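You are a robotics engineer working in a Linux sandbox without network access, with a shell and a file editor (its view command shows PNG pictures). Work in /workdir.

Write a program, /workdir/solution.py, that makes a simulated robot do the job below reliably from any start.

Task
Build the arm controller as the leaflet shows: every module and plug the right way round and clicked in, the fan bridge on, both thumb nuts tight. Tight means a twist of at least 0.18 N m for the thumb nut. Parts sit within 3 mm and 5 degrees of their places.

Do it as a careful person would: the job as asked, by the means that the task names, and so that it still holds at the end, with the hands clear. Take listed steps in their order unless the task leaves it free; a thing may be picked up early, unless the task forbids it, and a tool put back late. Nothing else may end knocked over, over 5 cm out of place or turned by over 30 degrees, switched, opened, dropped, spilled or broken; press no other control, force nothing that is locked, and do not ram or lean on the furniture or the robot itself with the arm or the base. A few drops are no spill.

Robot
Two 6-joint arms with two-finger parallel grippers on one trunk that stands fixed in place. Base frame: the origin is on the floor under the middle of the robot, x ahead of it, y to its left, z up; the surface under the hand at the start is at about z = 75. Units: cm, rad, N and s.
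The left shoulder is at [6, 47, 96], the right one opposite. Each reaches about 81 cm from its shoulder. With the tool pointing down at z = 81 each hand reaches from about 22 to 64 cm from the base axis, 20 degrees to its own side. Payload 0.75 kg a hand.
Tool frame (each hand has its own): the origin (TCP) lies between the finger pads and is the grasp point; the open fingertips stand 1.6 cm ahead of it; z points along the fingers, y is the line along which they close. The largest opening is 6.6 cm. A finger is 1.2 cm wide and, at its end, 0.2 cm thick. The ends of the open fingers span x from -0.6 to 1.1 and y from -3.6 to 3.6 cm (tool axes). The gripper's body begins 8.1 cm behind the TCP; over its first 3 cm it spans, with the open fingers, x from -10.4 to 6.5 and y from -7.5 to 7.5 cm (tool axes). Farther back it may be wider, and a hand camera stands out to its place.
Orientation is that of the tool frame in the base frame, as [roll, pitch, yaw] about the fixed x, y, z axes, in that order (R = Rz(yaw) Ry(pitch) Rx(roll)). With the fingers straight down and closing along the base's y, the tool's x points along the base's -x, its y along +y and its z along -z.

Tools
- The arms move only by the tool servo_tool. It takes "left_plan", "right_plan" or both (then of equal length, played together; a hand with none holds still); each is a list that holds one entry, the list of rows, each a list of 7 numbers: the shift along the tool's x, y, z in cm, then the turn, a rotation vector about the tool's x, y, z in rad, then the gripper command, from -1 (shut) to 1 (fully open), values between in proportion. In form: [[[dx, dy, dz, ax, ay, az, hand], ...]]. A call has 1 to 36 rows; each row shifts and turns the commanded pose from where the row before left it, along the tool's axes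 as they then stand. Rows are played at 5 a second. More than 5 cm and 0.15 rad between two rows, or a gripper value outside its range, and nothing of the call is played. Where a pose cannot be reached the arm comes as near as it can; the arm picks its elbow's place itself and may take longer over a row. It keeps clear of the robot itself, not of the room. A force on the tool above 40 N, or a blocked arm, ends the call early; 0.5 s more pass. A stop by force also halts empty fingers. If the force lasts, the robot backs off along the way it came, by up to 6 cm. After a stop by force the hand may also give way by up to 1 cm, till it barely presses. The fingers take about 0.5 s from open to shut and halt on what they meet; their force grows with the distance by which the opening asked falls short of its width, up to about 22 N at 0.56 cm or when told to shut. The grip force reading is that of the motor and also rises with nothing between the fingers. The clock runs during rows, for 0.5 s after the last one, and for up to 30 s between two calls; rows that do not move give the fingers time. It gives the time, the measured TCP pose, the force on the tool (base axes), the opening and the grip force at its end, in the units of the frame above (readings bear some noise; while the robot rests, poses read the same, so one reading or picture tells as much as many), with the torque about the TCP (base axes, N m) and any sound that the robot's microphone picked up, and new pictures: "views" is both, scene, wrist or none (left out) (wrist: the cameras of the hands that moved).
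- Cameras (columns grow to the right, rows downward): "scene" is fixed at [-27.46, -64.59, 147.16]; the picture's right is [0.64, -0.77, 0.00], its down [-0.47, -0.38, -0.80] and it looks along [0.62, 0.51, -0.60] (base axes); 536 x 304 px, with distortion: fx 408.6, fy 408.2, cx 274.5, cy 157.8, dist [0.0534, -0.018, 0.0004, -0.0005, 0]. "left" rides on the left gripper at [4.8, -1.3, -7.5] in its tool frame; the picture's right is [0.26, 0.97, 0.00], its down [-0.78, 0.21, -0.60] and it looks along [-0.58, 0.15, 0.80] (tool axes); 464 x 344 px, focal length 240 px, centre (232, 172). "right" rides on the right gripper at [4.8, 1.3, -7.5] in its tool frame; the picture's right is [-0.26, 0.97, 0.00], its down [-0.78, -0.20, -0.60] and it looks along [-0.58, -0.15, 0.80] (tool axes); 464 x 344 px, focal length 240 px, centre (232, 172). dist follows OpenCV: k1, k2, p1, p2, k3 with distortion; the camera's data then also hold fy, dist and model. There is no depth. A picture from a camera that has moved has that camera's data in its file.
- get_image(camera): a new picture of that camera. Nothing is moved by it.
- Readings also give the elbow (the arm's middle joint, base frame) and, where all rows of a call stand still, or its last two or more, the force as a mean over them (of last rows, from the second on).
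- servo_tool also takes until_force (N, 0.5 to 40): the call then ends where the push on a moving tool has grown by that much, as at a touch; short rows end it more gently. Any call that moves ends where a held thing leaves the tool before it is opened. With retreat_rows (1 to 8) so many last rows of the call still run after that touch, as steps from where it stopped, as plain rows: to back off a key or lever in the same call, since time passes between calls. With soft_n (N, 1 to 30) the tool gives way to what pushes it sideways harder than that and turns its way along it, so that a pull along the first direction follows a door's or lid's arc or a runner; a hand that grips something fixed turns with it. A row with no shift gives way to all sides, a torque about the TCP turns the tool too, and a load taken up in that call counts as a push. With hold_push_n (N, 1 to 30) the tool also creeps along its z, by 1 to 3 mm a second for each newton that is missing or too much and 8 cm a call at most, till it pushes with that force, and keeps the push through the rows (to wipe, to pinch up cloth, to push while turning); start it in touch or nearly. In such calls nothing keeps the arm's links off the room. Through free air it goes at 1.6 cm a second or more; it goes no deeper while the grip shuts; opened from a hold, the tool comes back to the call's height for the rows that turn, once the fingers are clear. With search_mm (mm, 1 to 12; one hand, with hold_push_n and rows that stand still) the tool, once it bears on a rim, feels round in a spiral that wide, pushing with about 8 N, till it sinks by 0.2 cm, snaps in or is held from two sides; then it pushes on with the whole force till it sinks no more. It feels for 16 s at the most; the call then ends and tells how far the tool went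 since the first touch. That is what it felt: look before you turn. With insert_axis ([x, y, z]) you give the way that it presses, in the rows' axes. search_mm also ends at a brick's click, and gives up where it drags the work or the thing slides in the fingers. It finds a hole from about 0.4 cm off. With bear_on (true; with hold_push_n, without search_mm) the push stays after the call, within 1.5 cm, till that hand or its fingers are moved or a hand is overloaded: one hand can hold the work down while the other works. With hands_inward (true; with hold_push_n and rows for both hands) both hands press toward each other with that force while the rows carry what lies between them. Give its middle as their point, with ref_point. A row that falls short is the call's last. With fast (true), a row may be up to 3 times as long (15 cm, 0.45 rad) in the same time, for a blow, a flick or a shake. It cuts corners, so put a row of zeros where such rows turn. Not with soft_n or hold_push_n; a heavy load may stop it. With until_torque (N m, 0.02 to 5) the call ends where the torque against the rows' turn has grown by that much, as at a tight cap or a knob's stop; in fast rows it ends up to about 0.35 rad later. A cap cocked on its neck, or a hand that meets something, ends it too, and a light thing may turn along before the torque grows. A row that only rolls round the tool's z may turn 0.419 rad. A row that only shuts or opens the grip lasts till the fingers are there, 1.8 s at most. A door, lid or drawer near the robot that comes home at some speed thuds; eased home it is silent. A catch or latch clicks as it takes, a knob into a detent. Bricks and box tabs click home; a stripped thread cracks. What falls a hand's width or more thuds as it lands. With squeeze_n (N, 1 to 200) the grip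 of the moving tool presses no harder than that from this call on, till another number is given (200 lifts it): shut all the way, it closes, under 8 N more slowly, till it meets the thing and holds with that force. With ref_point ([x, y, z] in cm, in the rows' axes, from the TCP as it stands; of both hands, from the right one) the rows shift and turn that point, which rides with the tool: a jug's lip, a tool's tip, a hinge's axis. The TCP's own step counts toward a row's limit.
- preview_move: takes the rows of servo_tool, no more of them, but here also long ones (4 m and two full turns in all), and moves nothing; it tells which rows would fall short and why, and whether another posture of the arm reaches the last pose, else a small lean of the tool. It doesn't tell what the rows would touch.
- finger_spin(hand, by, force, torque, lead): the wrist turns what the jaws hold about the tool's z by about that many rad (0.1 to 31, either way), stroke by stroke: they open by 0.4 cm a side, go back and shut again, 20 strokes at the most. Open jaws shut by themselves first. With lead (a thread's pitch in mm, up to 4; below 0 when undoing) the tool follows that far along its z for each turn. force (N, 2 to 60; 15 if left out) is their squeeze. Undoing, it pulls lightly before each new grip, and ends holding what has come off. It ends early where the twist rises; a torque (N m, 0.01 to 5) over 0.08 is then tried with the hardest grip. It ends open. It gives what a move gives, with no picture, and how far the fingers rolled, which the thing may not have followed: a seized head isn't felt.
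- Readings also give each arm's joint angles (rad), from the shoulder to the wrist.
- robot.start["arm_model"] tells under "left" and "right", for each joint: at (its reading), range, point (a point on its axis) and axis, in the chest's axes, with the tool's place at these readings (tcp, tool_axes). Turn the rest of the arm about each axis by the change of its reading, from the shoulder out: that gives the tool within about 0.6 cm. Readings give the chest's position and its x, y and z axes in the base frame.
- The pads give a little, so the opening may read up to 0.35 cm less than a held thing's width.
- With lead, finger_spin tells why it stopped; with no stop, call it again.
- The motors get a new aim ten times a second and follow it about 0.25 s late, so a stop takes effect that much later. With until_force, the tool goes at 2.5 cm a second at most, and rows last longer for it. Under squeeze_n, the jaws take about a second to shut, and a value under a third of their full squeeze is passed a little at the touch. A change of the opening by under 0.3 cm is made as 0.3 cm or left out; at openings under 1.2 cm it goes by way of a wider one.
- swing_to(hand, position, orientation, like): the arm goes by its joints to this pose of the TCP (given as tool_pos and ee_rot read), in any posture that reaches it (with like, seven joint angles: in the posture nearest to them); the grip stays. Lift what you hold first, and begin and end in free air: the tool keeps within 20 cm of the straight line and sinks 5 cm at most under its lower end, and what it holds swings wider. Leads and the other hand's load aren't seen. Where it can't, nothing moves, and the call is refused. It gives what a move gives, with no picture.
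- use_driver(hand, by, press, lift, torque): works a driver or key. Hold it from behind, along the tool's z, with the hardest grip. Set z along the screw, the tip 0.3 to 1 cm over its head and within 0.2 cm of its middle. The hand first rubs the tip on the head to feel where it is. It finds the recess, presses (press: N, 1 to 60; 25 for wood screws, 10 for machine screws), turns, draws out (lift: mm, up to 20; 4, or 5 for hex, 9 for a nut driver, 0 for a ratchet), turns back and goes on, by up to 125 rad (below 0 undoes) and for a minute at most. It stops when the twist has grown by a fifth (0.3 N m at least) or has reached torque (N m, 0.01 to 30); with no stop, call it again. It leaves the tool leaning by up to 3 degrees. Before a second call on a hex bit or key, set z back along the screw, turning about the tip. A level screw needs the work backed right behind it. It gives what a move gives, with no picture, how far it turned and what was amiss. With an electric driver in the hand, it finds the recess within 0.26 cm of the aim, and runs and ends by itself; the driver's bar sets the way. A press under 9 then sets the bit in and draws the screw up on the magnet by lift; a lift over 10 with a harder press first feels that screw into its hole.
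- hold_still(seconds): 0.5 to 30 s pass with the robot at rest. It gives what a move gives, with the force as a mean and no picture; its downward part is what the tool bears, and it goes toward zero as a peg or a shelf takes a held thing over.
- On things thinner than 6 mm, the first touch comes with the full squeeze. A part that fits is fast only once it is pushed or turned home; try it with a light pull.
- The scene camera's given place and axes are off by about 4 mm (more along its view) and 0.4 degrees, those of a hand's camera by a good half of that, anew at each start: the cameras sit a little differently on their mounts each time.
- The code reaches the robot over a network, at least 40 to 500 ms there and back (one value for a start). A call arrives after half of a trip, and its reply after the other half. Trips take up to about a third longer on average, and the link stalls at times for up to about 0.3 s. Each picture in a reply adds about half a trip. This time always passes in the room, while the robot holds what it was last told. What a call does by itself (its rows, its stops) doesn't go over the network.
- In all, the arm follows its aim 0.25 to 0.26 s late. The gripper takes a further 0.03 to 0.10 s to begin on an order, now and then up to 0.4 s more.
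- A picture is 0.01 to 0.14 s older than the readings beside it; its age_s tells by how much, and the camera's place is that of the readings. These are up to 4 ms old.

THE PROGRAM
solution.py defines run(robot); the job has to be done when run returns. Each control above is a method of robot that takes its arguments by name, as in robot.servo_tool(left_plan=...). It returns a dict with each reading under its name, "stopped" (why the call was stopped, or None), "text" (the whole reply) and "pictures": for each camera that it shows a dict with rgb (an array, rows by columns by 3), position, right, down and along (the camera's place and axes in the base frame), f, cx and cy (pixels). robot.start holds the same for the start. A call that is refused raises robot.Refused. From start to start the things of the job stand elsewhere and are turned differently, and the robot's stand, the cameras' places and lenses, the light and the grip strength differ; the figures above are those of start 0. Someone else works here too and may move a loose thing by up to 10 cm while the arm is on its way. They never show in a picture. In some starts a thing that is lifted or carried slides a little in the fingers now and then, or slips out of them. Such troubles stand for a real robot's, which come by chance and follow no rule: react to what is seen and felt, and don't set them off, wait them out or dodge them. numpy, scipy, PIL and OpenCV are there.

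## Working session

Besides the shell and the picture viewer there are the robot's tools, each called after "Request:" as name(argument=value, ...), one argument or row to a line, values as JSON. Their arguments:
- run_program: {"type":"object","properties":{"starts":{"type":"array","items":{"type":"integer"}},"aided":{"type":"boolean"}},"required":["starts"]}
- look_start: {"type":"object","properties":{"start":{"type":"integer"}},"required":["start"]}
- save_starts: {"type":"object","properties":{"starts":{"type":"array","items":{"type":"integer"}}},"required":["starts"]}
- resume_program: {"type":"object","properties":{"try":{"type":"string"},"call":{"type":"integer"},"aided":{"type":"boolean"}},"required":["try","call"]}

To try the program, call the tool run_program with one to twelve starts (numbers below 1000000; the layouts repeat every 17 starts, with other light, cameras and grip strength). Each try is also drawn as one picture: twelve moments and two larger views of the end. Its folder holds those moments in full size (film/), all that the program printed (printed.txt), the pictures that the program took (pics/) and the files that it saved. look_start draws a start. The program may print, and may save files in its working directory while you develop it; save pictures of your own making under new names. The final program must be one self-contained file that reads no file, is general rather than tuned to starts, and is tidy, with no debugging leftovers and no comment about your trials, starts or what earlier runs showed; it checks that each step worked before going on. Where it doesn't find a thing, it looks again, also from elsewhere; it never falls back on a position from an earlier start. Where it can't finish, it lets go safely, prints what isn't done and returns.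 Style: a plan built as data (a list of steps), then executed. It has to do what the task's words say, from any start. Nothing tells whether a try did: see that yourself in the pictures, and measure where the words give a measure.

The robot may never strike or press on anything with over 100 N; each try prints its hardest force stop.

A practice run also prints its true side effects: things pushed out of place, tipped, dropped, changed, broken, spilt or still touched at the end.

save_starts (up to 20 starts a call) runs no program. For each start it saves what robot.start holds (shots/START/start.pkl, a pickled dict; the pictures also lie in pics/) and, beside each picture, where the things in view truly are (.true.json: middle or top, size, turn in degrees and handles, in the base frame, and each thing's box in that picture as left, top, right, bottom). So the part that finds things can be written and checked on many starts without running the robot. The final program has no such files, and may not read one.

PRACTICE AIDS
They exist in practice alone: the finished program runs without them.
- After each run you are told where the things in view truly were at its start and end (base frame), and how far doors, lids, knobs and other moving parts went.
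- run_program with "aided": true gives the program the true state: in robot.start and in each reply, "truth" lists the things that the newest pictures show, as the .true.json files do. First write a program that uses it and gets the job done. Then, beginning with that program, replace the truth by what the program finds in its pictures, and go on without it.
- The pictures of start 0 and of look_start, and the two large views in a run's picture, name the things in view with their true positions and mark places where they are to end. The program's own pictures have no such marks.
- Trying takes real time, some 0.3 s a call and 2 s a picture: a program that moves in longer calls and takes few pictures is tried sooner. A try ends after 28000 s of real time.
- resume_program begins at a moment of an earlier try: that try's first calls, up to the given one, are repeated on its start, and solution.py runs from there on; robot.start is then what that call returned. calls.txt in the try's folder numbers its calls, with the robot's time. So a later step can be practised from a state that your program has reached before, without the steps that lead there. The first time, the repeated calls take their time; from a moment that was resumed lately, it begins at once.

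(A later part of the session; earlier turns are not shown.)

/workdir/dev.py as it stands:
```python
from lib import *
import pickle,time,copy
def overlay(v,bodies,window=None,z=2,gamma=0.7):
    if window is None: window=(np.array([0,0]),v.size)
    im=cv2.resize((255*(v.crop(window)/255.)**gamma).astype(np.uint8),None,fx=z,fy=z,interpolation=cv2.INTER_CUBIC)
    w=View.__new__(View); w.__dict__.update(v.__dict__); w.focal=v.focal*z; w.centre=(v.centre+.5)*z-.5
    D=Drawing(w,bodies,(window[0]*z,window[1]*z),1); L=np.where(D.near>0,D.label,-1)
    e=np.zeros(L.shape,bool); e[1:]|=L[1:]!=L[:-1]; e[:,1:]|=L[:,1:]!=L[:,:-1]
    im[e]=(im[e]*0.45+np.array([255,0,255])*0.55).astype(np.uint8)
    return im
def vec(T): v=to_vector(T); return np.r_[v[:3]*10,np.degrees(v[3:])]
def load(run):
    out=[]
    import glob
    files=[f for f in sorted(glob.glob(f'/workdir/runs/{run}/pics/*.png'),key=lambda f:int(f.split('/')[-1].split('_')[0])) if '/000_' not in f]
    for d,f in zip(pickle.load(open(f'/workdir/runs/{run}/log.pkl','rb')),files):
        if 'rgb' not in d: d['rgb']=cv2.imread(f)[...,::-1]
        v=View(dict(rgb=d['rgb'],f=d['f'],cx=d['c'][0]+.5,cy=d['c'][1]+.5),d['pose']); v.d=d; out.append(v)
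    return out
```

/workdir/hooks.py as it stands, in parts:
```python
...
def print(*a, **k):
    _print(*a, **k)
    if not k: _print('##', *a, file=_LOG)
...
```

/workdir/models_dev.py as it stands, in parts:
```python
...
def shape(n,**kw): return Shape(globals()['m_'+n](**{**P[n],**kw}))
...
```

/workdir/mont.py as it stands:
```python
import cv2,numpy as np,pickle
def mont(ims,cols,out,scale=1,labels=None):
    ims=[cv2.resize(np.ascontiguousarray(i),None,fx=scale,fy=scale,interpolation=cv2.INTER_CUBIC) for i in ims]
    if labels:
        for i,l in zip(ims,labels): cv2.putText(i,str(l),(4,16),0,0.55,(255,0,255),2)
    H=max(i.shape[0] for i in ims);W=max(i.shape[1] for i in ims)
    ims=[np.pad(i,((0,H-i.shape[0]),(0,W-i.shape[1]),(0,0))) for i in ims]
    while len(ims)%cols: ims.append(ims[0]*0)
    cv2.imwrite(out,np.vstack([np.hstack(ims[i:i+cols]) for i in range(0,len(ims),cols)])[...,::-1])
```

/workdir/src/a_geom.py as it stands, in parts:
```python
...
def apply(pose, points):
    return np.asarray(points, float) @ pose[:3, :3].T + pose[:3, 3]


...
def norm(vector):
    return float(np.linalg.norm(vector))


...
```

```bash
cd /workdir && cat src/h_grasp.py src/i_steps.py src/j_plan.py
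```

```text
# ---------------------------------------------------------------- choosing a hand, a grip and a place

Hold = namedtuple('Hold', 'arm grip width')       # grip is the tool's pose in the part's axes
Route = namedtuple('Route', 'strain part hold seat spot')
TILTS = (0.0, 0.12, -0.12, 0.24, -0.24, 0.36, -0.36, 0.47, -0.47)
STEEPEST = (-0.85, 0.58)                          # tilts at which the gripper's body still clears the floor
PICK_PLAY, RELEASE_PLAY = 1.5, 1.2                # how much wider than the part the jaws open
BOARD_MARKS = lattice((-5, -8, PCB_TOP), (5, 8, PCB_TOP), 2.0)
FERRY_STRAIN, OFF_TRAY_STRAIN = 6.0, 5.0


def upright_grips(part):
    tip = FINGERTIP if part.kind.symmetry else FINGERTIP * (0, 0, 1)
    return [(shift(*point) @ turn(z=np.radians(angle + flip)) @ POINTING_DOWN @ turn(y=tilt) @ shift(*-tip), width)
            for point, angle, width in part.kind.grips for flip in (0, 180) for tilt in TILTS]


def tumbled_grips(part):
    """Grips through the waist of a part that lies on its side or its head, across each of its level axes."""
    pose, size = part.pose, part.shape.high - part.shape.low
    waist, lowest = apply(pose, part.shape.waist), apply(pose, part.shape.points)[:, 2].min()
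    axes = (pose if part.kind.symmetry else pose @ turn(z=np.arctan2(-pose[2, 0], pose[2, 1])))[:3, :3].T
    for across, width in zip([*axes, *-axes], [*size, *size]):
        if abs(across[2]) < 0.45 and width < FULL_OPENING - 1:
            sideways = unit(np.cross(across, (0, 0, -1)))
            for tilt in (STEEPEST[1], 0.3, 0.0, -0.3):
                tool = frame(waist, np.c_[sideways, across, np.cross(sideways, across)]) @ turn(y=tilt)
                depth = min(0.35, (waist[2] - lowest - 0.5) / -tool[2, 2])
                yield inverse(pose) @ tool @ shift(z=depth) @ shift(*-FINGERTIP), width


def uprightness(pose):
    """Which way up a part comes to rest from this pose: 1 on its feet, 0 on a side, -1 on its head."""
    return np.sign(pose[2, 2]) * (np.argmax(np.abs(pose[2, :3])) == 2)


def best_posture(part, hold):
    """The pose, within the hand's tilts, in which to set a part down so that it comes to rest as upright as can be."""
    def badness(pose):
        up = pose[2, :3] if part.kind.symmetry else np.array([norm(pose[2, :2]), pose[2, 2]])
        too_tall = np.ptp(apply(pose, part.shape.points)[:, 2]) > 4.2
        return 1.8 * np.arccos(min(np.abs(up).max(), 1.0)) - uprightness(pose) + 3 * too_tall

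    poses = [POINTING_DOWN @ turn(y=tilt) @ inverse(hold.grip) for tilt in np.linspace(*STEEPEST, 72)]
    return part.shape.resting(min(poses, key=badness))


class Planner:
    """Weighs the ways to handle one part among the other things as they now lie."""

    def __init__(self, bench, part):
        self.bench, self.part = bench, part
        self.relief, self.others = bench.relief(0.8, [part]), bench.things([part])
        self.holds = [Hold(arm, grip, width) for arm in bench.arms
                      for grip, width in (upright_grips if part.upright else tumbled_grips)(part)]

    def strain(self, hold, pose, play):
        """How awkward it is to hold the part at this pose: by stretch, tilt, crowding and reaching past the tray's ends."""
        tool = pose @ hold.grip
        q, palm = hold.arm.angles_at(tool), apply(tool, PALM_POINTS)
        if q is None or self.relief.headroom(palm) < 0.3:
            return np.inf
        fingers = apply(tool, open_fingers(hold.width + play))
        low = fingers[fingers[:, 2] < FLOOR + 8]
        room = min([gap(low, thing) for thing in self.others if norm((thing.middle - tool[:3, 3])[:2]) < thing.shape.radius + 8]
                   + [np.linalg.norm(np.maximum(fingers[:, ::2] - PLATFORM, 0), axis=1).min()])
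        excesses = [(1.0 - q[2]) / 0.3, slant(tool @ POINTING_DOWN) / 0.3, (0.5 - room) / 0.1, self.bench.overhang(palm) - 0.5]
        return float((np.maximum(excesses, 0) ** 2).sum())

    def seat_strain(self, hold, seat):
        """Strain at a seat on the board, where the camera should see the board and a nut needs room to roll."""
        board, is_nut = self.bench.board.pose, not self.part.kind.symmetry
        tool = board @ seat @ hold.grip
        roll = joint_angles(hold.arm.name, tool)[5]
        if is_nut and (slant(tool @ POINTING_DOWN) > 0.05 or roll > 0.5):
            return np.inf
        x, y, z = apply(inverse(tool @ hold.arm.mount) @ board, BOARD_MARKS).T
        in_sight = ((np.abs(x) < 0.9 * z) & (y > -0.7 * z) & (y < -0.2 * z)).sum()
        return self.strain(hold, board @ seat, RELEASE_PLAY) + 4 * np.exp(-in_sight / 5) + 0.2 * (roll + np.pi) * is_nut

    def free_spots(self, postures, spacing):
        """Pairs of a detour and a pose where the part may be laid down, on the tray or just in front of it."""
        bench, shape = self.bench, self.part.shape
        places = apply(bench.tray.pose, lattice((-15, -21, 0), (15, 21, 0), spacing))
        in_front = (PLATFORM[0] + 8 < places[:, 0]) & (places[:, 0] < bench.tray.pose[0, 3])
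        for posture in postures:
            ground = self.relief.under(places[:, None] + apply(posture, lattice(shape.low - 0.3, shape.high + 0.3, 1.0)))
            on_tray, on_table = (np.abs(ground - height).max(1) < 0.05 for height in (FLOOR, TABLE))
            for place, free, inside in zip(places, on_tray | (on_table & in_front), on_tray):
                if free:
                    spot = shift(*place[:2], FLOOR if inside else TABLE) @ posture
                    yield OFF_TRAY_STRAIN * (not inside) + 0.05 * norm(to_vector(inverse(self.part.pose) @ spot) * (1, 1, 1, 5, 5, 5)), spot

    def any_way_round(self, posture):
        return self.free_spots([turn(z=yaw) @ posture for yaw in np.arange(8) * np.pi / 4], 3.0)

    def put_aside(self, hold):
        """The best route by which this hold lays the part down, as upright as can be."""
        posture = best_posture(self.part, hold)
        height = apply(posture, self.part.shape.middle)[2]
        routes = [Route(detour + 2 * height + self.strain(hold, spot, RELEASE_PLAY), self.part, hold, None, spot)
                  for detour, spot in self.any_way_round(posture)]
        return min(routes, key=lambda route: route.strain, default=Route(np.inf, self.part, hold, None, None))

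    def onward(self, hold, seats):
        """What this hold can do: bring an upright part to a seat, or turn a tumbled one toward its feet."""
        if self.part.upright:
            return min((Route(self.seat_strain(hold, seat), self.part, hold, seat, None) for seat in seats),
                       key=lambda route: route.strain)
        if uprightness(best_posture(self.part, hold)) > uprightness(self.part.pose):
            return self.put_aside(hold)
        return Route(np.inf, self.part, hold, None, None)

    def cheapest(self, strains, spot, play, limit):
        """The hold, if any, whose strain so far and at this spot add up to the least under limit; and that sum."""
        choice = None
        for i in np.argsort(strains):
            if strains[i] >= limit:
                break
            total = strains[i] + self.strain(self.holds[i], spot, play)
            if total < limit:
                limit, choice = total, self.holds[i]
        return limit, choice

    def best_route(self, seats):
        """The best way onward: at once, or first to a spot where the part is taken anew."""
        part = self.part
        picks = np.array([self.strain(hold, part.pose, PICK_PLAY) + hold.arm.parked for hold in self.holds])
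        routes = [self.onward(hold, seats) for hold in self.holds]
        ends = np.array([route.strain for route in routes])
        if not np.isfinite(picks).any() or not np.isfinite(ends).any():
            return Route(np.inf, part, None, None, None)
        best = routes[np.argmin(picks + ends)]._replace(strain=(picks + ends).min())
        if best.strain > picks.min() + ends.min() + FERRY_STRAIN:
            spots = (self.free_spots([turn(z=heading(self.bench.board.pose))], 1.5) if part.upright
                     else self.any_way_round(part.shape.resting(part.pose)))
            for detour, spot in spots:
                rest, second = self.cheapest(ends + detour + FERRY_STRAIN, spot, PICK_PLAY, best.strain - picks.min())
                total, first = self.cheapest(picks + rest, spot, RELEASE_PLAY, best.strain if second else 0)
                if first:
                    best = Route(total, part, first, None, spot)
        return best


# ---------------------------------------------------------------- handling a part

GRASP_DOUBTS = [spreads(0.06, 0.05, 0.04, 0.012, 0.01, 0.02),             # as it was taken,
                spreads(0.25, 0.05, 0.3, 0.012, 0.015, 0.02),             # slid in the fingers,
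                spreads(0.3, 0.08, 0.3, 0.02, 0.2, 0.03)]                 # and swung round between them
NUT_DOUBT = spreads(0.04, 0.04, 0.2, 0.01, 0.01, 0.001)
NUT_START, NUT_HOME = 5.57, 5.04                  # heights on the board: set on the thread, and screwed down
GRIP_PUSH, FINGERTIP_PUSH = 25.0, 36.0
ROLL_LIMIT = 2.7
TIGHT_TWIST = 0.25                                # N m as read, with the wrist's own friction of about 0.04


def offset(pose, other):
    """How far a pose lies from another sideways and upward, and by what angle."""
    way = to_vector(inverse(other) @ pose)
    return norm(way[:2]), way[2], norm(way[3:])


def check_way_round(bench, view, part):
    """Try an upright part's model turned the other ways round, and keep what fits best."""
    if part.kind.symmetry and part.upright:
        others = bench.bodies(view, [part])
        poses = [part.pose @ turn(z=quarter * np.pi / 2) for quarter in range(4 // part.kind.symmetry)]
        part.put(max((judge(view, others, Body(part.shape, pose), LYING_DOUBT) for pose in poses), key=lambda seen: seen.score).pose)


def take_hold(bench, part, hold):
    """Shut the fingers on a part. Returns False if it turns out not to lie as was thought."""
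    arm, planned = hold.arm, part.pose
    bench.calibrate(arm)
    bench.use(arm)
    gate = part.top - apply(part.pose @ hold.grip, FINGERTIP)[2]
    bench.travel(arm, shift(z=gate + 3.0) @ part.pose @ hold.grip, hold.width + PICK_PLAY)
    for height in (3.0, 0.6):
        arm.approach(shift(z=gate + height) @ part.pose @ hold.grip)
        view = bench.look(arm)
        bench.follow(view, part, 0.25)
        if height > 1:
            if part.known:
                check_way_round(bench, view, part)
            bench.take_stock(view)
        if not part.known or part.doubtful or (np.abs(offset(part.pose, planned)) > (1.5, 1.5, 0.4)).any():
            return False
    arm.clicked = False
    if arm.ease(part.pose @ hold.grip, [FINGERTIP], gate, 0.0, 0.12) > 0.3:
        part.doubtful = True
        raise Setback(f'the fingers do not get down beside the {part.name}')
    astray = to_vector(inverse(part.pose @ hold.grip) @ arm.pose) * (1, 0, 1, 0, 1, 0)
    arm.jaws(0.0)
    if not -0.7 < arm.width - hold.width < 1.0:
        part.doubtful = True
        if arm.width < 0.4:
            part.lose()
        arm.jaws(hold.width + PICK_PLAY)
        raise Setback(f'the fingers missed the {part.name}')
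    bench.hunches_tried.clear()
    part.put(arm.pose @ inverse(hold.grip @ from_vector(astray)), arm)
    arm.load, part.grasped = part, part.local
    return True


def look_in_hand(bench, arm, wary=False):
    """Learn where the hand is and how its load sits in it, if wary with less trust in the grasp.

    Returns whether the board was seen.
    """
    view, part = bench.look(arm), arm.load
    body, tip = Body(part.shape, arm.pose @ part.grasped), arm.pose @ shift(*FINGERTIP)
    fits = [locate(view, bench.bodies(view, [part]), [body], tip, doubt) for doubt in GRASP_DOUBTS]
    choice = np.argmax([fit.agreement - (0.02 if wary else 0.1) * i for i, fit in enumerate(fits)])
    part.put(fits[choice].motion @ body.pose, arm)
    if choice:
        part.grasped = part.local
    return view.shows_board


def let_go(arm, leave=True):
    """Open the jaws and, to leave the part, lift the fingers clear of it."""
    part, arm.load = arm.load, None
    arm.relax()
    if part.carrier is arm:
        part.put(part.pose)
    start = arm.pose
    arm.jaws(arm.width + RELEASE_PLAY)
    if leave:
        arm.withdraw(start, part.top - apply(start, FINGERTIP)[2] + 0.3)


def lay_down(bench, arm, spot):
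    part = arm.load
    bench.travel(arm, shift(z=CLEARANCE) @ spot @ inverse(part.local))
    look_in_hand(bench, arm)
    arm.clicked = False
    arm.ease(spot @ inverse(part.local), [apply(part.local, part.shape.middle)], 0.3, 0.5, 0.2)
    let_go(arm)
    if slant(spot) < 0.1 and slant(part.pose) < 0.1:
        part.put(shift(*part.pose[:2, 3], apply(spot, part.shape.points)[:, 2].min()) @ turn(z=heading(part.pose)))
    else:
        part.doubtful = True


def fetch(bench, name, seats):
    """Get a part of this name into a hand that can bring it to one of the seats. Returns that hand and that seat."""
    for _ in range(10):
        bench.survey()
        routes = [Planner(bench, part).best_route(seats) for part in bench.parts if part.name == name and part.lying]
        route = min(routes, key=lambda route: route.strain, default=None)
        if route is None or not np.isfinite(route.strain):
            for route in routes:
                route.part.lose()
            raise Setback(f'no {name} is to be found within reach')
        if take_hold(bench, route.part, route.hold):
            arm = route.hold.arm
            arm.withdraw(arm.pose, 0.6)
            if route.spot is None:
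                return arm, route.seat
            lay_down(bench, arm, route.spot)
    raise Setback(f'no grip brings the {name} to its place')


def enter(bench, arm, seat, rim, marks):
    """Lower the load onto its seat; marks are its points that must be centred before they pass the height rim.

    It is in when it comes to rest well under the rim: as the model has that, or as an earlier touch has felt it.
    """
    part, gate, touches = arm.load, rim + 0.18, []

    def goal(height=0.0):
        return shift(z=height) @ bench.board.pose @ seat @ inverse(part.local)

    bench.travel(arm, goal(gate + 1.5))
    for miss in (0, 0, 0.2, -0.2, 0):
        for height in (1.5, 0.6):
            arm.approach(goal(gate + height))
            if not look_in_hand(bench, arm, wary=bool(touches)):
                bench.board.doubtful = True
                raise Setback('the board is not where it was')
            if arm.angles_at(goal()) is None:
                raise Setback(f'the {part.name} has shifted too far in the fingers')
        arm.clicked = False
        height = arm.ease(goal() @ shift(x=miss), apply(part.local, marks), gate, 0.3, guided=True)
        bench.calibration.board_was_touched()
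        touches.append(apply(arm.pose, FINGERTIP)[2])
        if arm.clicked or height < 0.2 + rim / 2 or (height < rim + 0.3 and touches[-1] < max(touches) - 0.28):
            return
        arm.relax()
        arm.withdraw(arm.pose, 0.3)
    raise Setback(f'the {part.name} does not go in')


def inspect(bench, arm, part, seat, doubt):
    """Look at a part on the board and fix it there. Returns its offset from the seat."""
    view = bench.look(arm)
    seen = judge(view, bench.bodies(view, [part]), Body(part.shape, bench.board.pose @ seat), doubt)
    if seen.score < STILL_THERE:
        part.lose()
        raise Setback(f'the {part.name} is not to be seen in its place')
    part.put(seen.pose, bench.calibration)
    return offset(part.local, seat)


def push_on_top(bench, arm, part):
    """Press a part that stands in its socket with the shut fingertips."""
    grip = inverse(part.pose) @ arm.pose
    point = (*part.kind.grips[0][0][:2], part.shape.high[2])
    goal = part.pose @ frame(point, grip[:3, :3]) @ shift(*-FINGERTIP)
    arm.rise(goal[2, 3] + 2.0 - arm.pose[2, 3])
    arm.jaws(0.0)
    arm.approach(shift(z=2.0) @ goal)
    bench.look(arm)
    arm.approach(shift(z=0.6) @ goal)
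    arm.clicked = False
    arm.ease(goal, [FINGERTIP], 0.0, 0.6, 0.1)
    arm.press(FINGERTIP_PUSH)
    arm.relax()
    arm.withdraw(arm.pose, 0.4)
    bench.calibration.board_was_touched()
    return arm.clicked


def mend_latches(bench, arm):
    """For each latch that was heard to let go, press the nearest parts till one of them clicks again."""
    for _ in range(3):
        if arm.pops:
            place = arm.pops.pop()
            near = [part for part in bench.fitted() if gap(place[None], part) < 4]
            any(push_on_top(bench, arm, part) for part in sorted(near, key=lambda part: gap(place[None], part)))


# ---------------------------------------------------------------- the steps

def look_over_kit(bench):
    bench.survey()


def plug_in(bench, name, socket):
    x, y, size_x, size_y = SOCKETS[socket]
    arm, seat = fetch(bench, name, [shift(x, y, PCB_TOP)])
    part = arm.load
    enter(bench, arm, seat, SOCKET_TOP - PCB_TOP, [(0, -size_y / 2, 0), (0, size_y / 2, 0)])
    arm.press(GRIP_PUSH)
    let_go(arm)
    arm.rise(2.0)
    doubt = spreads(0.05, 0.05, 0.3, 0.03, 0.03, 0.03)
    aside, up, angle = inspect(bench, arm, part, seat, doubt)
    clicked = arm.clicked
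    if not clicked or up > 0.25:
        clicked |= push_on_top(bench, arm, part)
        arm.rise(2.0)
        aside, up, angle = inspect(bench, arm, part, seat, doubt)
    mend_latches(bench, arm)
    if not clicked or aside > 0.25 or up > 0.25 or angle > 0.09:
        part.put(part.pose @ turn(z=np.pi * (part.kind.symmetry == 2)))
        raise Setback(f'the {name} has not clicked home')


def lay_on_studs(bench, name):
    studs = np.array(list(STUDS.values()))
    arm, seat = fetch(bench, name, [shift(*studs.mean(0), POST_TOP)])
    part = arm.load
    enter(bench, arm, seat, STUD_TOP - POST_TOP, np.c_[studs - studs.mean(0), (0, 0)])
    let_go(arm)
    arm.rise(3.0)
    aside, up, angle = inspect(bench, arm, part, seat, spreads(0.15, 0.15, 0.4, 0.03, 0.03, 0.02))
    if aside > 0.25 or up > 0.3 or angle > 0.05:
        part.put(part.pose)
        raise Setback(f'the {name} does not lie flat on its posts')


def fix_on_stud(bench, nut, stud):
    height = np.clip((inverse(bench.board.pose) @ nut.pose)[2, 3], NUT_HOME, NUT_START)
    nut.put(bench.board.pose @ shift(*stud, height), bench.calibration)


def hold_nut_on_stud(bench, name, stud):
    """Take hold of the nut that is on a stud already, or else set one on it. Returns the hand."""
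    seats = [shift(*stud, NUT_START) @ turn(z=yaw) for yaw in np.arange(8) * np.pi / 4]
    for _ in range(3):
        bench.survey()
        for nut in bench.things():
            if nut.name == name and nut.upright and offset(nut.pose, bench.board.pose @ seats[0])[0] < 1:
                fix_on_stud(bench, nut, stud)
                planner = Planner(bench, nut)
                hold = min(planner.holds, key=lambda hold: planner.seat_strain(hold, nut.local))
                if take_hold(bench, nut, hold):
                    return hold.arm
    arm, seat = fetch(bench, name, seats)
    nut = arm.load
    enter(bench, arm, seat, STUD_TOP - NUT_START, [(0, 0, 0)])
    arm.clicked = False
    arm.press(10.0)
    if offset(inverse(bench.board.pose) @ nut.pose, seat)[1] < NUT_HOME - NUT_START + 0.1:
        nut.doubtful = True
        arm.relax()
        arm.withdraw(arm.pose, 1.0)
        raise Setback(f'the {name} drops down the stud, and so is the wrong way up')
    return arm


def take_nut_anew(bench, arm, stud):
    """Let go, roll the hand back and take the nut on the tool's axis. Returns that axis' place in the hand."""
    nut = arm.load
    let_go(arm, leave=False)
    arm.unroll(-ROLL_LIMIT)
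    bench.calibration.board_was_touched()
    inspect(bench, arm, nut, shift(*stud, np.clip(nut.local[2, 3], NUT_HOME, NUT_START)), NUT_DOUBT)
    goal = nut.pose @ shift(*nut.kind.grips[0][0]) @ turn(z=heading(inverse(nut.pose) @ arm.pose @ POINTING_DOWN))
    arm.centre(goal @ POINTING_DOWN @ shift(z=-FINGERTIP[2]), (0, 0, FINGERTIP[2]))
    arm.load = nut
    arm.jaws(0.0)
    return (inverse(arm.pose) @ nut.pose)[:3, 3]


def screw_on(bench, name, stud):
    arm = hold_nut_on_stud(bench, name, STUDS[stud])
    nut = arm.load
    axis = nut.local[:3, 3]
    fix_on_stud(bench, nut, STUDS[stud])
    for stroke in range(14):
        if stroke < 2 or nut.local[2, 3] > NUT_START - 0.1:
            arm.clicked = False
            arm.press(10.0)
        stopped = arm.roll(ROLL_LIMIT - arm.angles[5], axis, until_torque=0.14)
        axis = take_nut_anew(bench, arm, STUDS[stud])
        if stopped and nut.local[2, 3] < NUT_HOME + 0.35:
            if arm.wring(axis, TIGHT_TWIST):
                let_go(arm)
                arm.rise(2.0)
                inspect(bench, arm, nut, shift(*STUDS[stud], NUT_HOME), NUT_DOUBT)
                return
            axis = take_nut_anew(bench, arm, STUDS[stud])
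    raise Setback(f'the {name} does not come tight')


# ---------------------------------------------------------------- the job

PLAN = [
    ('looking over the kit', look_over_kit),
    ('the processor', plug_in, 'processor', 'processor'),
    ('the regulator', plug_in, 'regulator', 'regulator'),
    ('the relay', plug_in, 'relay', 'relay'),
    ('the BASE driver', plug_in, 'red driver', 'BASE'),
    ('the LIFT driver', plug_in, 'yellow driver', 'LIFT'),
    ('the GRIP driver', plug_in, 'white driver', 'GRIP'),
    ('the inner terminal plug', plug_in, 'terminal plug', 'inner terminal'),
    ('the outer terminal plug', plug_in, 'terminal plug', 'outer terminal'),
    ('the fan bridge', lay_on_studs, 'fan bridge'),
    ('the first thumb nut', screw_on, 'thumb nut', 'first stud'),
    ('the second thumb nut', screw_on, 'thumb nut', 'second stud'),
]
ATTEMPTS = 6


def free_hands(bench):
    """Lay down or let go what a hand still holds, and lift the hand clear."""
    for arm in bench.arms:
        part = arm.load
        if part and arm.width < 0.4:
            arm.load = None
            if part.carrier is arm:
                part.lose()
        elif part and part.carrier is arm:
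            arm.relax()
            route = Planner(bench, part).put_aside(Hold(arm, inverse(part.local), arm.width))
            if route.spot is None:
                raise Setback(f'there is no room to lay the {part.name} down')
            lay_down(bench, arm, route.spot)
        elif part:
            let_go(arm)
        if not arm.parked:
            arm.relax()
            arm.rise(TRANSIT_HEIGHT - arm.pose[2, 3])


def draw_back(bench):
    for arm in bench.arms:
        bench.park(arm)


def carry_out(bench, action, arguments):
    for attempt in range(ATTEMPTS):
        try:
            if attempt or any(arm.load for arm in bench.arms):
                free_hands(bench)
            action(bench, *arguments)
            return True
        except Setback as setback:
            print(f'setback: {setback}')
            bench.calibration.board_was_touched(0.6)
    return False


def run(robot):
    bench = Bench(robot)
    to_do = list(PLAN)
    while to_do and carry_out(bench, to_do[0][1], to_do[0][2:]):
        to_do.pop(0)
    if not carry_out(bench, draw_back, ()):
        to_do.append(('drawing the hands back',))
    print('not done: ' + ', '.join(step[0] for step in to_do) if to_do else 'the controller is built')
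```

```bash
cd /workdir && cat hooks.py x4_drop.py build.py cs.py mkset.py lg.sh ed.py lib.py
```

```text
# ================================================================ development hooks
import pickle as _pk, time as _tm, sys as _sys
np.set_printoptions(precision=2, suppress=True, linewidth=200)
_LOG = open('log.txt', 'w', buffering=1); _V = []; _S = dict(bench=None, calls=0, t=0)
def _p(*a): print(*a, file=_LOG)
def _vec(T): v = to_vector(T); return np.r_[v[:3] * 10, np.degrees(v[3:])].round(1)
def _wrap(owner, name, after=None, before=None):
    f = owner[name] if isinstance(owner, dict) else getattr(owner, name)
    def g(*a, **k):
        s = None
        try: s = before(*a, **k) if before else None
        except SystemError: raise
        except Exception as e: _p('HOOK', name, repr(e))
        r = f(*a, **k)
        try: after and after(r, s, *a, **k)
        except SystemError: raise
        except Exception as e: _p('HOOK', name, repr(e))
        return r
    owner.__setitem__(name, g) if isinstance(owner, dict) else setattr(owner, name, g)
def _looked(v, s, b, arm):
    _V.append(dict(f=v.focal, c=v.centre, pose=v.pose, tool=arm.pose, w=arm.width, arm=arm.name, board=b.calibration.pose,
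                   things=[(t.name, t.pose if t.known else None) for t in [b.tray, b.board] + b.parts]))
    _S['view'] = v
def _refresh(*a, **k):
    b = _S['bench']
    if _V: _V[-1]['things'] = [(t.name, t.pose if t.known else None) for t in [b.tray, b.board] + b.parts]
def _noted(r, s, arm, reply):
    _S['t'] = reply.get('time_s', 0); _S['calls'] += 1
    if _S['t'] > _S.get('cap', 4500): raise SystemError('dev time cap')
    x = [l for l in reply['text'].split('\n') if not l.startswith(('left_', 'right_', 'chest', 'time')) and l.strip() and 'joints allow' not in l and 'head pan' not in l]
    if x and reply is not arm.robot.start: _p('      !', _S['calls'], x, 'F', arm.force, 'T', arm.twist)
_G = globals()
_wrap(Bench, '__init__', lambda r, s, b, robot: _S.update(bench=b))
_wrap(Bench, 'look', _looked)
_wrap(Bench, 'fit_board', lambda r, s, b, v: _p('  look %d %s board %.2f' % (len(_V), v.arm.name, r.agreement), _vec(inverse(v.arm.pose) @ r.motion @ v.arm.pose), 'sd', (np.sqrt(np.diag(r.doubt)) * [10, 10, 10, 57, 57, 57]).round(1)[:3]))
_wrap(_G, 'judge', lambda r, s, *a, **k: _S.update(score=r.score, share=r.share))
_wrap(Bench, 'follow', lambda r, s, b, v, part, *a: (a or not part.known) and (_p('    follow', part.name, '%.2f %.2f' % (_S.get('score', 0), _S.get('share', 0)), _vec(inverse(s) @ part.pose) if part.known else 'LOST'), _refresh()), lambda b, v, part, *a: part.pose)
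_wrap(Bench, 'take_stock', lambda r, s, b, v, *a: ([_p('    found', p.name, _vec(inverse(b.board.pose) @ p.pose)) for p in s if p.known], r and _p('    hunches', [(k.name, round(x.score, 2), apply(x.pose, k.shape.middle).round(1).tolist()) for x, k in r]), _refresh()), lambda b, v, *a: [p for p in b.parts if not p.known])
_wrap(_G, 'check_way_round', lambda r, s, b, v, part: abs(heading(inverse(s) @ part.pose)) > .3 and _p('    TURNED', part.name, _vec(inverse(s) @ part.pose)), lambda b, v, part: part.pose)
_wrap(_G, 'take_hold', lambda r, s, b, part, h: _p('  holds w %.2f' % h.arm.width, _vec(h.grip @ part.local)) if r else _p('  LIES OTHERWISE'),
      lambda b, part, h: _p('pick', part.name, h.arm.name, 'across', h.grip[:3, 1].round(1), 'tilt %.2f' % -np.arcsin((part.pose @ h.grip)[2, 0] * -1), 'at', part.pose[:3, 3], 'call', _S['calls']) or _S.update(grip=h.grip))
_wrap(Planner, 'best_route', lambda r, s, pl, seats: _p('  route', pl.part.name, '%.1f' % r.strain, r.hold and r.hold.arm.name, '' if r.spot is None else 'spot %s up %s' % (r.spot[:2, 3], r.spot[2, :3]), '%.1fs' % (_tm.process_time() - s)), lambda *a: _tm.process_time())
_wrap(_G, 'look_in_hand', lambda r, s, b, arm, **k: (_p('    in hand', _vec(_S['grip'] @ arm.load.local), '|', *_S.pop('fits')), _refresh()))
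_wrap(_G, 'inspect', lambda r, s, b, arm, part, seat, d: (_p('    inspect', part.name, '%.2f %.2f' % (_S['score'], _S['share']), _vec(inverse(seat) @ part.local)), _refresh()))
_wrap(Arm, 'note', _noted)
_wrap(_G, 'settle', lambda r, s, sc, kind, place: _p('    settle', kind.name, len(sc), '%.2f' % r.score, r.pose is not None and (apply(r.pose, kind.shape.middle), r.pose[2, :3])))
_wrap(Bench, 'examine', _refresh)
_wrap(_G, 'locate', lambda r, s, v, o, m, origin, d, *a: any(d is x for x in GRASP_DOUBTS) and _S.setdefault('fits', []).append('%.2f %s' % (r.agreement, _vec(inverse(origin) @ r.motion @ origin)[[0, 2, 4]])))
_wrap(Arm, 'wring', lambda r, s, *a: _p('    wring', r))
_wrap(Bench, 'travel', lambda r, s, b, arm, *a: arm.load and _p('    carried %d rows, top %.1f' % (_S['rows'], _S['top']), 'off', ((arm.pose - a[0])[:3, 3] * 10).round(0)))
_wrap(Arm, 'move', None, lambda arm, *g, **k: _S.update(rows=len(g), top=max(p[2, 3] for p in g) - FLOOR))
_wrap(Arm, 'ease', lambda r, s, arm, goal, pts, *a, **k: _p('    ease %d steps, left %.2f' % (_S['calls'] - s, r), ((apply(arm.pose, pts) - apply(goal, pts)).mean(0)[:2] * 10).round(1), 'F', arm.force), lambda *a, **k: _S['calls'])
_wrap(Arm, 'withdraw', lambda r, s, arm, start, h: _p('    withdraw %d steps' % (_S['calls'] - s), 'worst %.1f' % _S['worst']), lambda arm, start, h: _S.update(worst=0, line=apply(start, FINGERTIP)) or _S['calls'])
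_wrap(Arm, 'nudge', lambda r, s, arm, *a, **k: 'line' in _S and _S.update(worst=max(_S['worst'], 10 * norm((apply(arm.pose, FINGERTIP) - _S['line'])[:2]))))
_wrap(Arm, 'press', lambda r, s, arm, l: _p('    press %d steps' % (_S['calls'] - s[0]), 'click' if arm.clicked else 'NO CLICK', 'F', arm.force, 'moved', ((arm.pose - s[1])[:3, 3] * 10).round(1)), lambda arm, l: (_S['calls'], arm.pose))
_wrap(Arm, 'roll', lambda r, s, arm, angle, *a, **k: _p('    roll %.2f -> %.2f T %.3f' % (s[0], arm.angles[5], arm.twist), 'F', arm.force, 'w', arm.width, 'moved', ((arm.pose - s[1])[:3, 3] * 10).round(1)), lambda arm, *a, **k: (arm.angles[5], arm.pose))
_wrap(_G, 'carry_out', None, lambda b, action, args: _p('==', action.__name__, args, 't %.0f' % _S['t']))
_print, _run = print, run
def print(*a, **k):
    _print(*a, **k)
    if not k: _print('##', *a, file=_LOG)
def run(robot):
    try: _G.get('experiment', lambda robot: False)(robot) or _run(robot)
    except SystemError as e: print(e)
    except Exception as e:
        import traceback; _p(traceback.format_exc()); print('CRASH', repr(e)[:200])
    finally: _pk.dump(_V, open('log.pkl', 'wb')); _print('cpu %.0f' % _tm.process_time(), 'looks', len(_V))

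# ---- development only: let a carried part fall now and then, to test the recovery
_move = Arm.move
def _dropping_move(arm, *goals, **k):
    rng = _S.setdefault('rng', np.random.default_rng(int(abs(arm.robot.start['left_tool_pos'][0] * 1000 + arm.robot.start['right_tool_pos'][1] * 77))))
    part = arm.load
    if part and len(goals) > 5 and _S.get('drops', 0) < 4 and part.name not in _S.setdefault('dropped', []) and rng.random() < _S.get('chance', 0.4):
        n = int(rng.integers(1, len(goals) - 1)); _S['drops'] = _S.get('drops', 0) + 1; _S['dropped'].append(part.name)
        _move(arm, *goals[:n], **k)
        _p('## TEST DROP', part.name, '%d/%d' % (n, len(goals)), 'at', apply(inverse(_S['bench'].board.pose), part.middle))
        arm.load = None; arm.jaws(arm.width + 1.5); arm.load = part; arm.jaws(0.0)
        goals = goals[n:]
    return _move(arm, *goals, **k)
Arm.move = _dropping_move
import glob,sys
text=''.join(open(f).read() for f in sorted(glob.glob('/workdir/src/*.py')))
if 'final' not in sys.argv: text+=open('/workdir/hooks.py').read()
for extra in sys.argv[1:]:
    if extra.endswith('.py'): text+=open(extra).read()
compile(text,'solution.py','exec'); open('/workdir/solution.py','w').write(text)
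from cr import *
import functools
CASES=pickle.load(open('set31.pkl','rb')); KIND={k.name:k for k in KIT}
@functools.lru_cache(2)
def meta(run):
    import glob
    return pickle.load(open(f'runs/{run}/log.pkl','rb')),[f for f in sorted(glob.glob(f'runs/{run}/pics/*.png'),key=lambda f:int(f.split('/')[-1].split('_')[0])) if '/000_' not in f]
def getview(run,l):
    D,F=meta(run); d=D[l]; v=View(dict(rgb=cv2.imread(F[l])[...,::-1],f=d['f'],cx=d['c'][0]+.5,cy=d['c'][1]+.5),d['pose']); v.d=d; return v
NAMES=['tray','board']+[k.name for k in KIT for _ in range(k.count)]
def case(i):
    c=CASES[i]; V=[getview(c['run'],l) for l in c['looks']]; k=KIND[c['kind']]
    T0=meta(c['run'])[0][c['looks'][0]-(len(V)==1)]['things']
    j=min((j for j,(n,p) in enumerate(T0) if n==k.name and p is not None),key=lambda j:norm(T0[j][1][:3,3]-c['p']))
    scenes=[(v,[Body(SH[n],p) for m,(n,p) in enumerate(v.d['things']) if p is not None and m!=j]+[Body(FINGERS[s],v.d['tool']@shift(y=s*v.d['w']/2)) for s in (-1,1)]) for v in V]
    things=[]
    for m,(n,p) in enumerate(V[-1].d['things']):
        if p is not None and m!=j: t=Thing(Kind(n,1,1,SH[n],[])); t.put(p); things.append(t)
    return scenes,k,apply(T0[j][1],k.shape.middle),things
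def show(items,cols=12,size=150):
    ims=[];lab=[]
    for i,pose in items:
        scenes,k,mid,_=case(i); p=CASES[i]['p'] if pose is None else apply(pose,k.shape.middle)
        for n in range(3):
            v,o=scenes[n%len(scenes)]; w=crop_at(v,p,2.8); z=max(1,round(size/(w[1][0]-w[0][0])))
            ims.append(cv2.resize(overlay(v,[] if pose is None else [Body(k.shape,pose)],w,z),(size,size))); lab.append(i if n==0 else '')
    mont(ims,cols,'v/a.png',1,lab)
if __name__=='__main__': show([(int(a),None) for a in sys.argv[1:]])
# mkset.py RUNGLOB out.pkl : every examine of these runs as a test case
import glob,re,pickle,sys,numpy as np
cases=[]
for f in sorted(glob.glob(f'runs/{sys.argv[1]}/log.txt')):
    run=f.split('/')[1]; looks=[]; seen=[]; drop=False
    for l in open(f):
        m=re.match(r'\s+look (\d+)',l)
        if m: looks.append(int(m[1]))
        if 'TEST DROP' in l: drop=True
        m=re.match(r'\s+settle (.+?) (\d) (\S+) \(array\(\[(.*?)\]\), array\(\[(.*?)\]',l)
        if m:
            p=np.array(eval(m[4])); up=np.array(eval(m[5])); n=int(m[2])
            if sum(k==m[1] and np.linalg.norm(q-p)<2.5 for k,q in seen)>=2: continue
            seen.append((m[1],p)); cases.append(dict(run=run,looks=sorted(set(looks))[-n:],kind=m[1],score=float(m[3]),p=p,up=up,first=drop)); drop=False
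pickle.dump(cases,open(sys.argv[2],'wb')); print(len(cases))
for i,c in enumerate(cases): print(i,c['run'][9:],c['kind'][:9],c['looks'][0],len(c['looks']),c['score'],c['p'].round(0).astype(int).tolist(),'%.1f'%c['up'][2],'D'*c['first'],end=' | ' if i%3<2 else '\n')
#!/bin/bash
# lg.sh run  : compact log
sed -E 's/"(left|right) joints allow[^"]*",? ?//; s/,? ?.head pan, tilt: [^]]*\].//' runs/$1/log.txt | grep -v '! [0-9]* \[\] ' | sed -E 's/ +/ /g; s/\[ /[/g; s/np.float32//g; s/array//g' | cut -c1-${2:-200}
def sub(f,a,b):
    f=f if f.startswith('/') else '/workdir/src/'+f
    s=open(f).read(); assert s.count(a)==1,(f,s.count(a),a); open(f,'w').write(s.replace(a,b))
import glob
for _f in sorted(glob.glob('/workdir/src/[a-y]_*.py')): exec(compile(open(_f).read(),_f,'exec'))
np.set_printoptions(precision=2,suppress=True,linewidth=200)
```

```bash
cd /workdir && python3 build.py final && cat cr.py && python3 - <<'E'
import re
s=open('cs.py').read()
s=s.replace("""    j=min((j for j,(n,p) in enumerate(T0) if n==k.name and p is not None),key=lambda j:norm(T0[j][1][:3,3]-c['p']))
""","""    js=[j for j,(n,p) in enumerate(T0) if n==k.name]
    j=min(js,key=lambda j:3.0 if T0[j][1] is None else norm(T0[j][1][:3,3]-c['p']))
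    prior=c['p'] if T0[j][1] is None else apply(T0[j][1],k.shape.middle)
""").replace("return scenes,k,apply(T0[j][1],k.shape.middle),things","return scenes,k,prior,things")
open('cs.py','w').write(s)
E
python3 - <<'E'
import pickle,numpy as np
cases=pickle.load(open('/workdir/set31.pkl','rb'))
for i,c in enumerate(cases): print(i,c['run'][9:],c['kind'][:9],c['looks'][0],len(c['looks']),c['score'],c['p'].round(0).astype(int).tolist(),'%.1f'%c['up'][2],'D'*c['first'],end=' | ' if i%3<2 else '\n')
E
```

```text
# cr.py  out  RUN:look,look:x,y,z ... : crops round a place, plain and with the belief drawn
from dev import *
from mont import mont
import sys
SH={k.name:k.shape for k in KIT}; SH['board']=board_shape(); SH['tray']=tray_shape()
def bodies(v): return [Body(SH[n],p) for n,p in v.d['things'] if p is not None]+[Body(FINGERS[s],v.d['tool']@shift(y=s*v.d['w']/2)) for s in (-1,1)]
def crop_at(v,p,r=3.2):
    c=v.project(np.array(p,float)); R=int(r*v.focal/norm(v.pose[:3,3]-p)); lo=np.clip(c.astype(int)-R,0,v.size-2*R); return lo,lo+2*R
if __name__=='__main__':
    ims=[];lab=[]
    for a in sys.argv[1:]:
        run,ls,p=a.split(':'); V=load(run); p=np.array(eval(p))
        for l in ls.split(','):
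            v=V[int(l)]; w=crop_at(v,p); z=max(1,round(300/(w[1][0]-w[0][0])))
            ims+=[cv2.resize(overlay(v,B,w,z),(300,300)) for B in ([],bodies(v))]; lab+=[run[9:]+'/'+l]*2
    mont(ims,6,'v/a.png',1,lab)
0 11 relay 24 3 0.84 [37, -4, 77] 1.0  | 1 11 red drive 35 3 0.72 [38, 21, 77] 1.0 D | 2 11 red drive 40 3 0.73 [38, 21, 77] 1.0 
3 14 red drive 26 3 0.82 [31, 28, 78] 1.0 D | 4 14 yellow dr 37 2 0.74 [34, 38, 76] 1.0 D | 5 14 white dri 47 3 0.27 [58, 15, 76] 0.1 D
6 14 white dri 51 3 0.35 [50, 29, 76] 1.0  | 7 14 white dri 64 3 0.18 [19, 18, 76] -0.0  | 8 14 white dri 68 2 0.4 [20, 1, 76] 1.0 
9 14 white dri 72 2 0.42 [19, 1, 76] -0.1  | 10 14 white dri 81 3 0.38 [23, 4, 76] 0.1  | 11 14 white dri 85 3 0.16 [48, 9, 76] 0.0 
12 14 white dri 98 3 0.19 [19, 18, 76] -0.1  | 13 14 white dri 105 3 0.17 [20, 28, 76] -0.0  | 14 14 white dri 113 1 0.3 [41, -7, 76] -0.1 
15 14 white dri 117 2 0.4 [44, -6, 76] 0.0  | 16 14 white dri 123 1 0.4 [45, -12, 76] 0.1  | 17 15 relay 28 3 0.76 [42, -2, 77] 1.0 D
18 15 red drive 39 3 0.79 [35, 22, 77] -1.0 D | 19 15 red drive 45 2 0.84 [41, 25, 76] -0.1  | 20 15 red drive 50 2 0.83 [41, 25, 76] -0.2 
21 15 terminal  75 3 0.76 [34, -1, 77] 1.0 D | 22 16 regulator 19 3 0.6 [51, -2, 76] 0.2 D | 23 16 regulator 25 2 0.31 [70, -4, 76] 1.0 
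24 16 regulator 28 3 0.32 [52, 4, 78] -0.0  | 25 16 regulator 32 3 0.51 [51, -2, 76] 0.2  | 26 16 regulator 111 3 0.33 [52, 5, 78] 1.0 
27 16 regulator 115 3 0.06 [31, -2, 77] 0.1  | 28 16 regulator 151 3 0.23 [31, 0, 76] 0.1  | 29 16 regulator 162 3 0.47 [45, 8, 79] -0.0 
30 16 regulator 169 3 -0.0 [27, 4, 77] 0.0  | 31 16 regulator 175 3 0.48 [45, 8, 79] -0.0  | 32 16 regulator 181 2 0.35 [54, 23, 77] 0.1 
33 16 regulator 184 2 0.31 [52, 26, 76] 1.0  | 34 16 regulator 192 2 0.28 [52, 25, 76] -0.0  | 35 16 regulator 196 3 0.31 [44, 17, 76] 1.0 
36 16 regulator 200 2 0.34 [54, 23, 77] 0.1  | 37 16 regulator 208 3 0.13 [31, 14, 76] -0.0  | 38 16 regulator 224 3 0.26 [62, 17, 76] -1.0 
39 16 regulator 238 2 0.34 [70, -9, 76] 1.0  | 40 16 regulator 241 2 0.42 [36, 28, 76] -0.0  | 41 16 regulator 263 3 0.04 [30, 15, 76] -0.1 
42 16 regulator 272 3 0.26 [31, -8, 76] 0.0  | 43 16 regulator 276 2 0.21 [29, -23, 77] -0.0  | 44 16 regulator 287 3 0.34 [44, 16, 77] -0.0 
45 16 regulator 295 2 0.34 [70, -8, 76] 1.0  | 46 16 regulator 298 2 0.5 [36, 27, 76] 0.0  | 47 17 processor 10 2 0.73 [44, 22, 76] 1.0 
48 17 regulator 25 3 0.28 [45, 1, 76] 1.0 D | 49 17 regulator 29 3 0.3 [25, -4, 76] -0.0  | 50 17 regulator 34 3 0.41 [39, 8, 79] -0.0 
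51 17 regulator 40 3 0.19 [48, 12, 76] -1.0  | 52 17 regulator 44 2 0.29 [23, 18, 76] 0.1  | 53 17 regulator 47 2 0.27 [29, 22, 76] -0.1 
54 17 regulator 50 3 0.21 [46, 13, 77] 0.1  | 55 17 regulator 56 3 0.32 [45, 1, 77] -0.0  | 56 17 regulator 60 3 0.22 [33, -4, 77] 1.0 
57 17 regulator 64 3 0.29 [47, 5, 78] -0.0  | 58 17 regulator 68 2 0.36 [63, -9, 76] 1.0  | 59 17 regulator 71 1 0.58 [64, -25, 76] 0.0 
60 17 regulator 76 2 0.15 [60, -15, 77] -0.0  | 61 20 red drive 31 3 0.79 [31, 13, 78] 1.0 D | 62 20 white dri 47 3 0.31 [33, 14, 78] 1.0 D
63 20 white dri 51 3 0.23 [21, 7, 76] 0.1  | 64 20 white dri 55 3 0.71 [29, 15, 77] 1.0  | 65 20 terminal  73 2 0.84 [32, -13, 77] 1.0 
66 20 thumb nut 93 3 0.76 [30, -7, 76] 1.0 D | 67 22 regulator 17 3 0.71 [36, -2, 76] 1.0 D | 68 22 relay 31 2 0.86 [37, -9, 77] 1.0 D
69 22 white dri 51 3 0.32 [43, 19, 76] 0.1 D | 70 22 white dri 55 3 0.28 [19, 11, 84] 0.1  | 71 22 white dri 59 3 0.68 [24, 20, 76] 1.0 
72 22 terminal  70 3 0.51 [23, 13, 78] 1.0 D | 73 22 terminal  76 3 0.62 [23, -2, 76] 0.0  | 74 22 terminal  82 2 0.78 [23, -11, 77] 1.0 
75 22 terminal  92 2 0.75 [25, -5, 76] -0.0  | 76 22 terminal  97 2 0.75 [38, -8, 76] -0.0  | 77 22 terminal  102 2 0.75 [38, -8, 76] -0.1 
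78 24 regulator 17 3 0.76 [37, 14, 78] 1.0 D | 79 24 yellow dr 38 3 0.68 [35, 20, 78] -0.1 D | 80 24 yellow dr 44 3 0.66 [39, 28, 76] -0.1 
81 24 yellow dr 50 2 0.71 [40, 32, 76] -0.1  | 82 24 yellow dr 55 2 0.73 [39, 31, 76] -0.1  | 83 26 yellow dr 51 3 0.72 [32, 23, 77] 1.0 D
84 26 thumb nut 83 3 0.72 [36, -3, 76] 1.0 D | 85 4 processor 10 3 0.81 [45, 15, 79] 1.0 D | 86 4 regulator 27 3 0.57 [50, 4, 77] -1.0 D
87 4 regulator 32 3 0.64 [50, 4, 77] -1.0  | 
```

```bash
cd /workdir && export OMP_NUM_THREADS=1 && python3 cs.py 22 25 48 55 86 87 62 69 72 29 46 59 50 8 15 40
```

```text
(no output)
```

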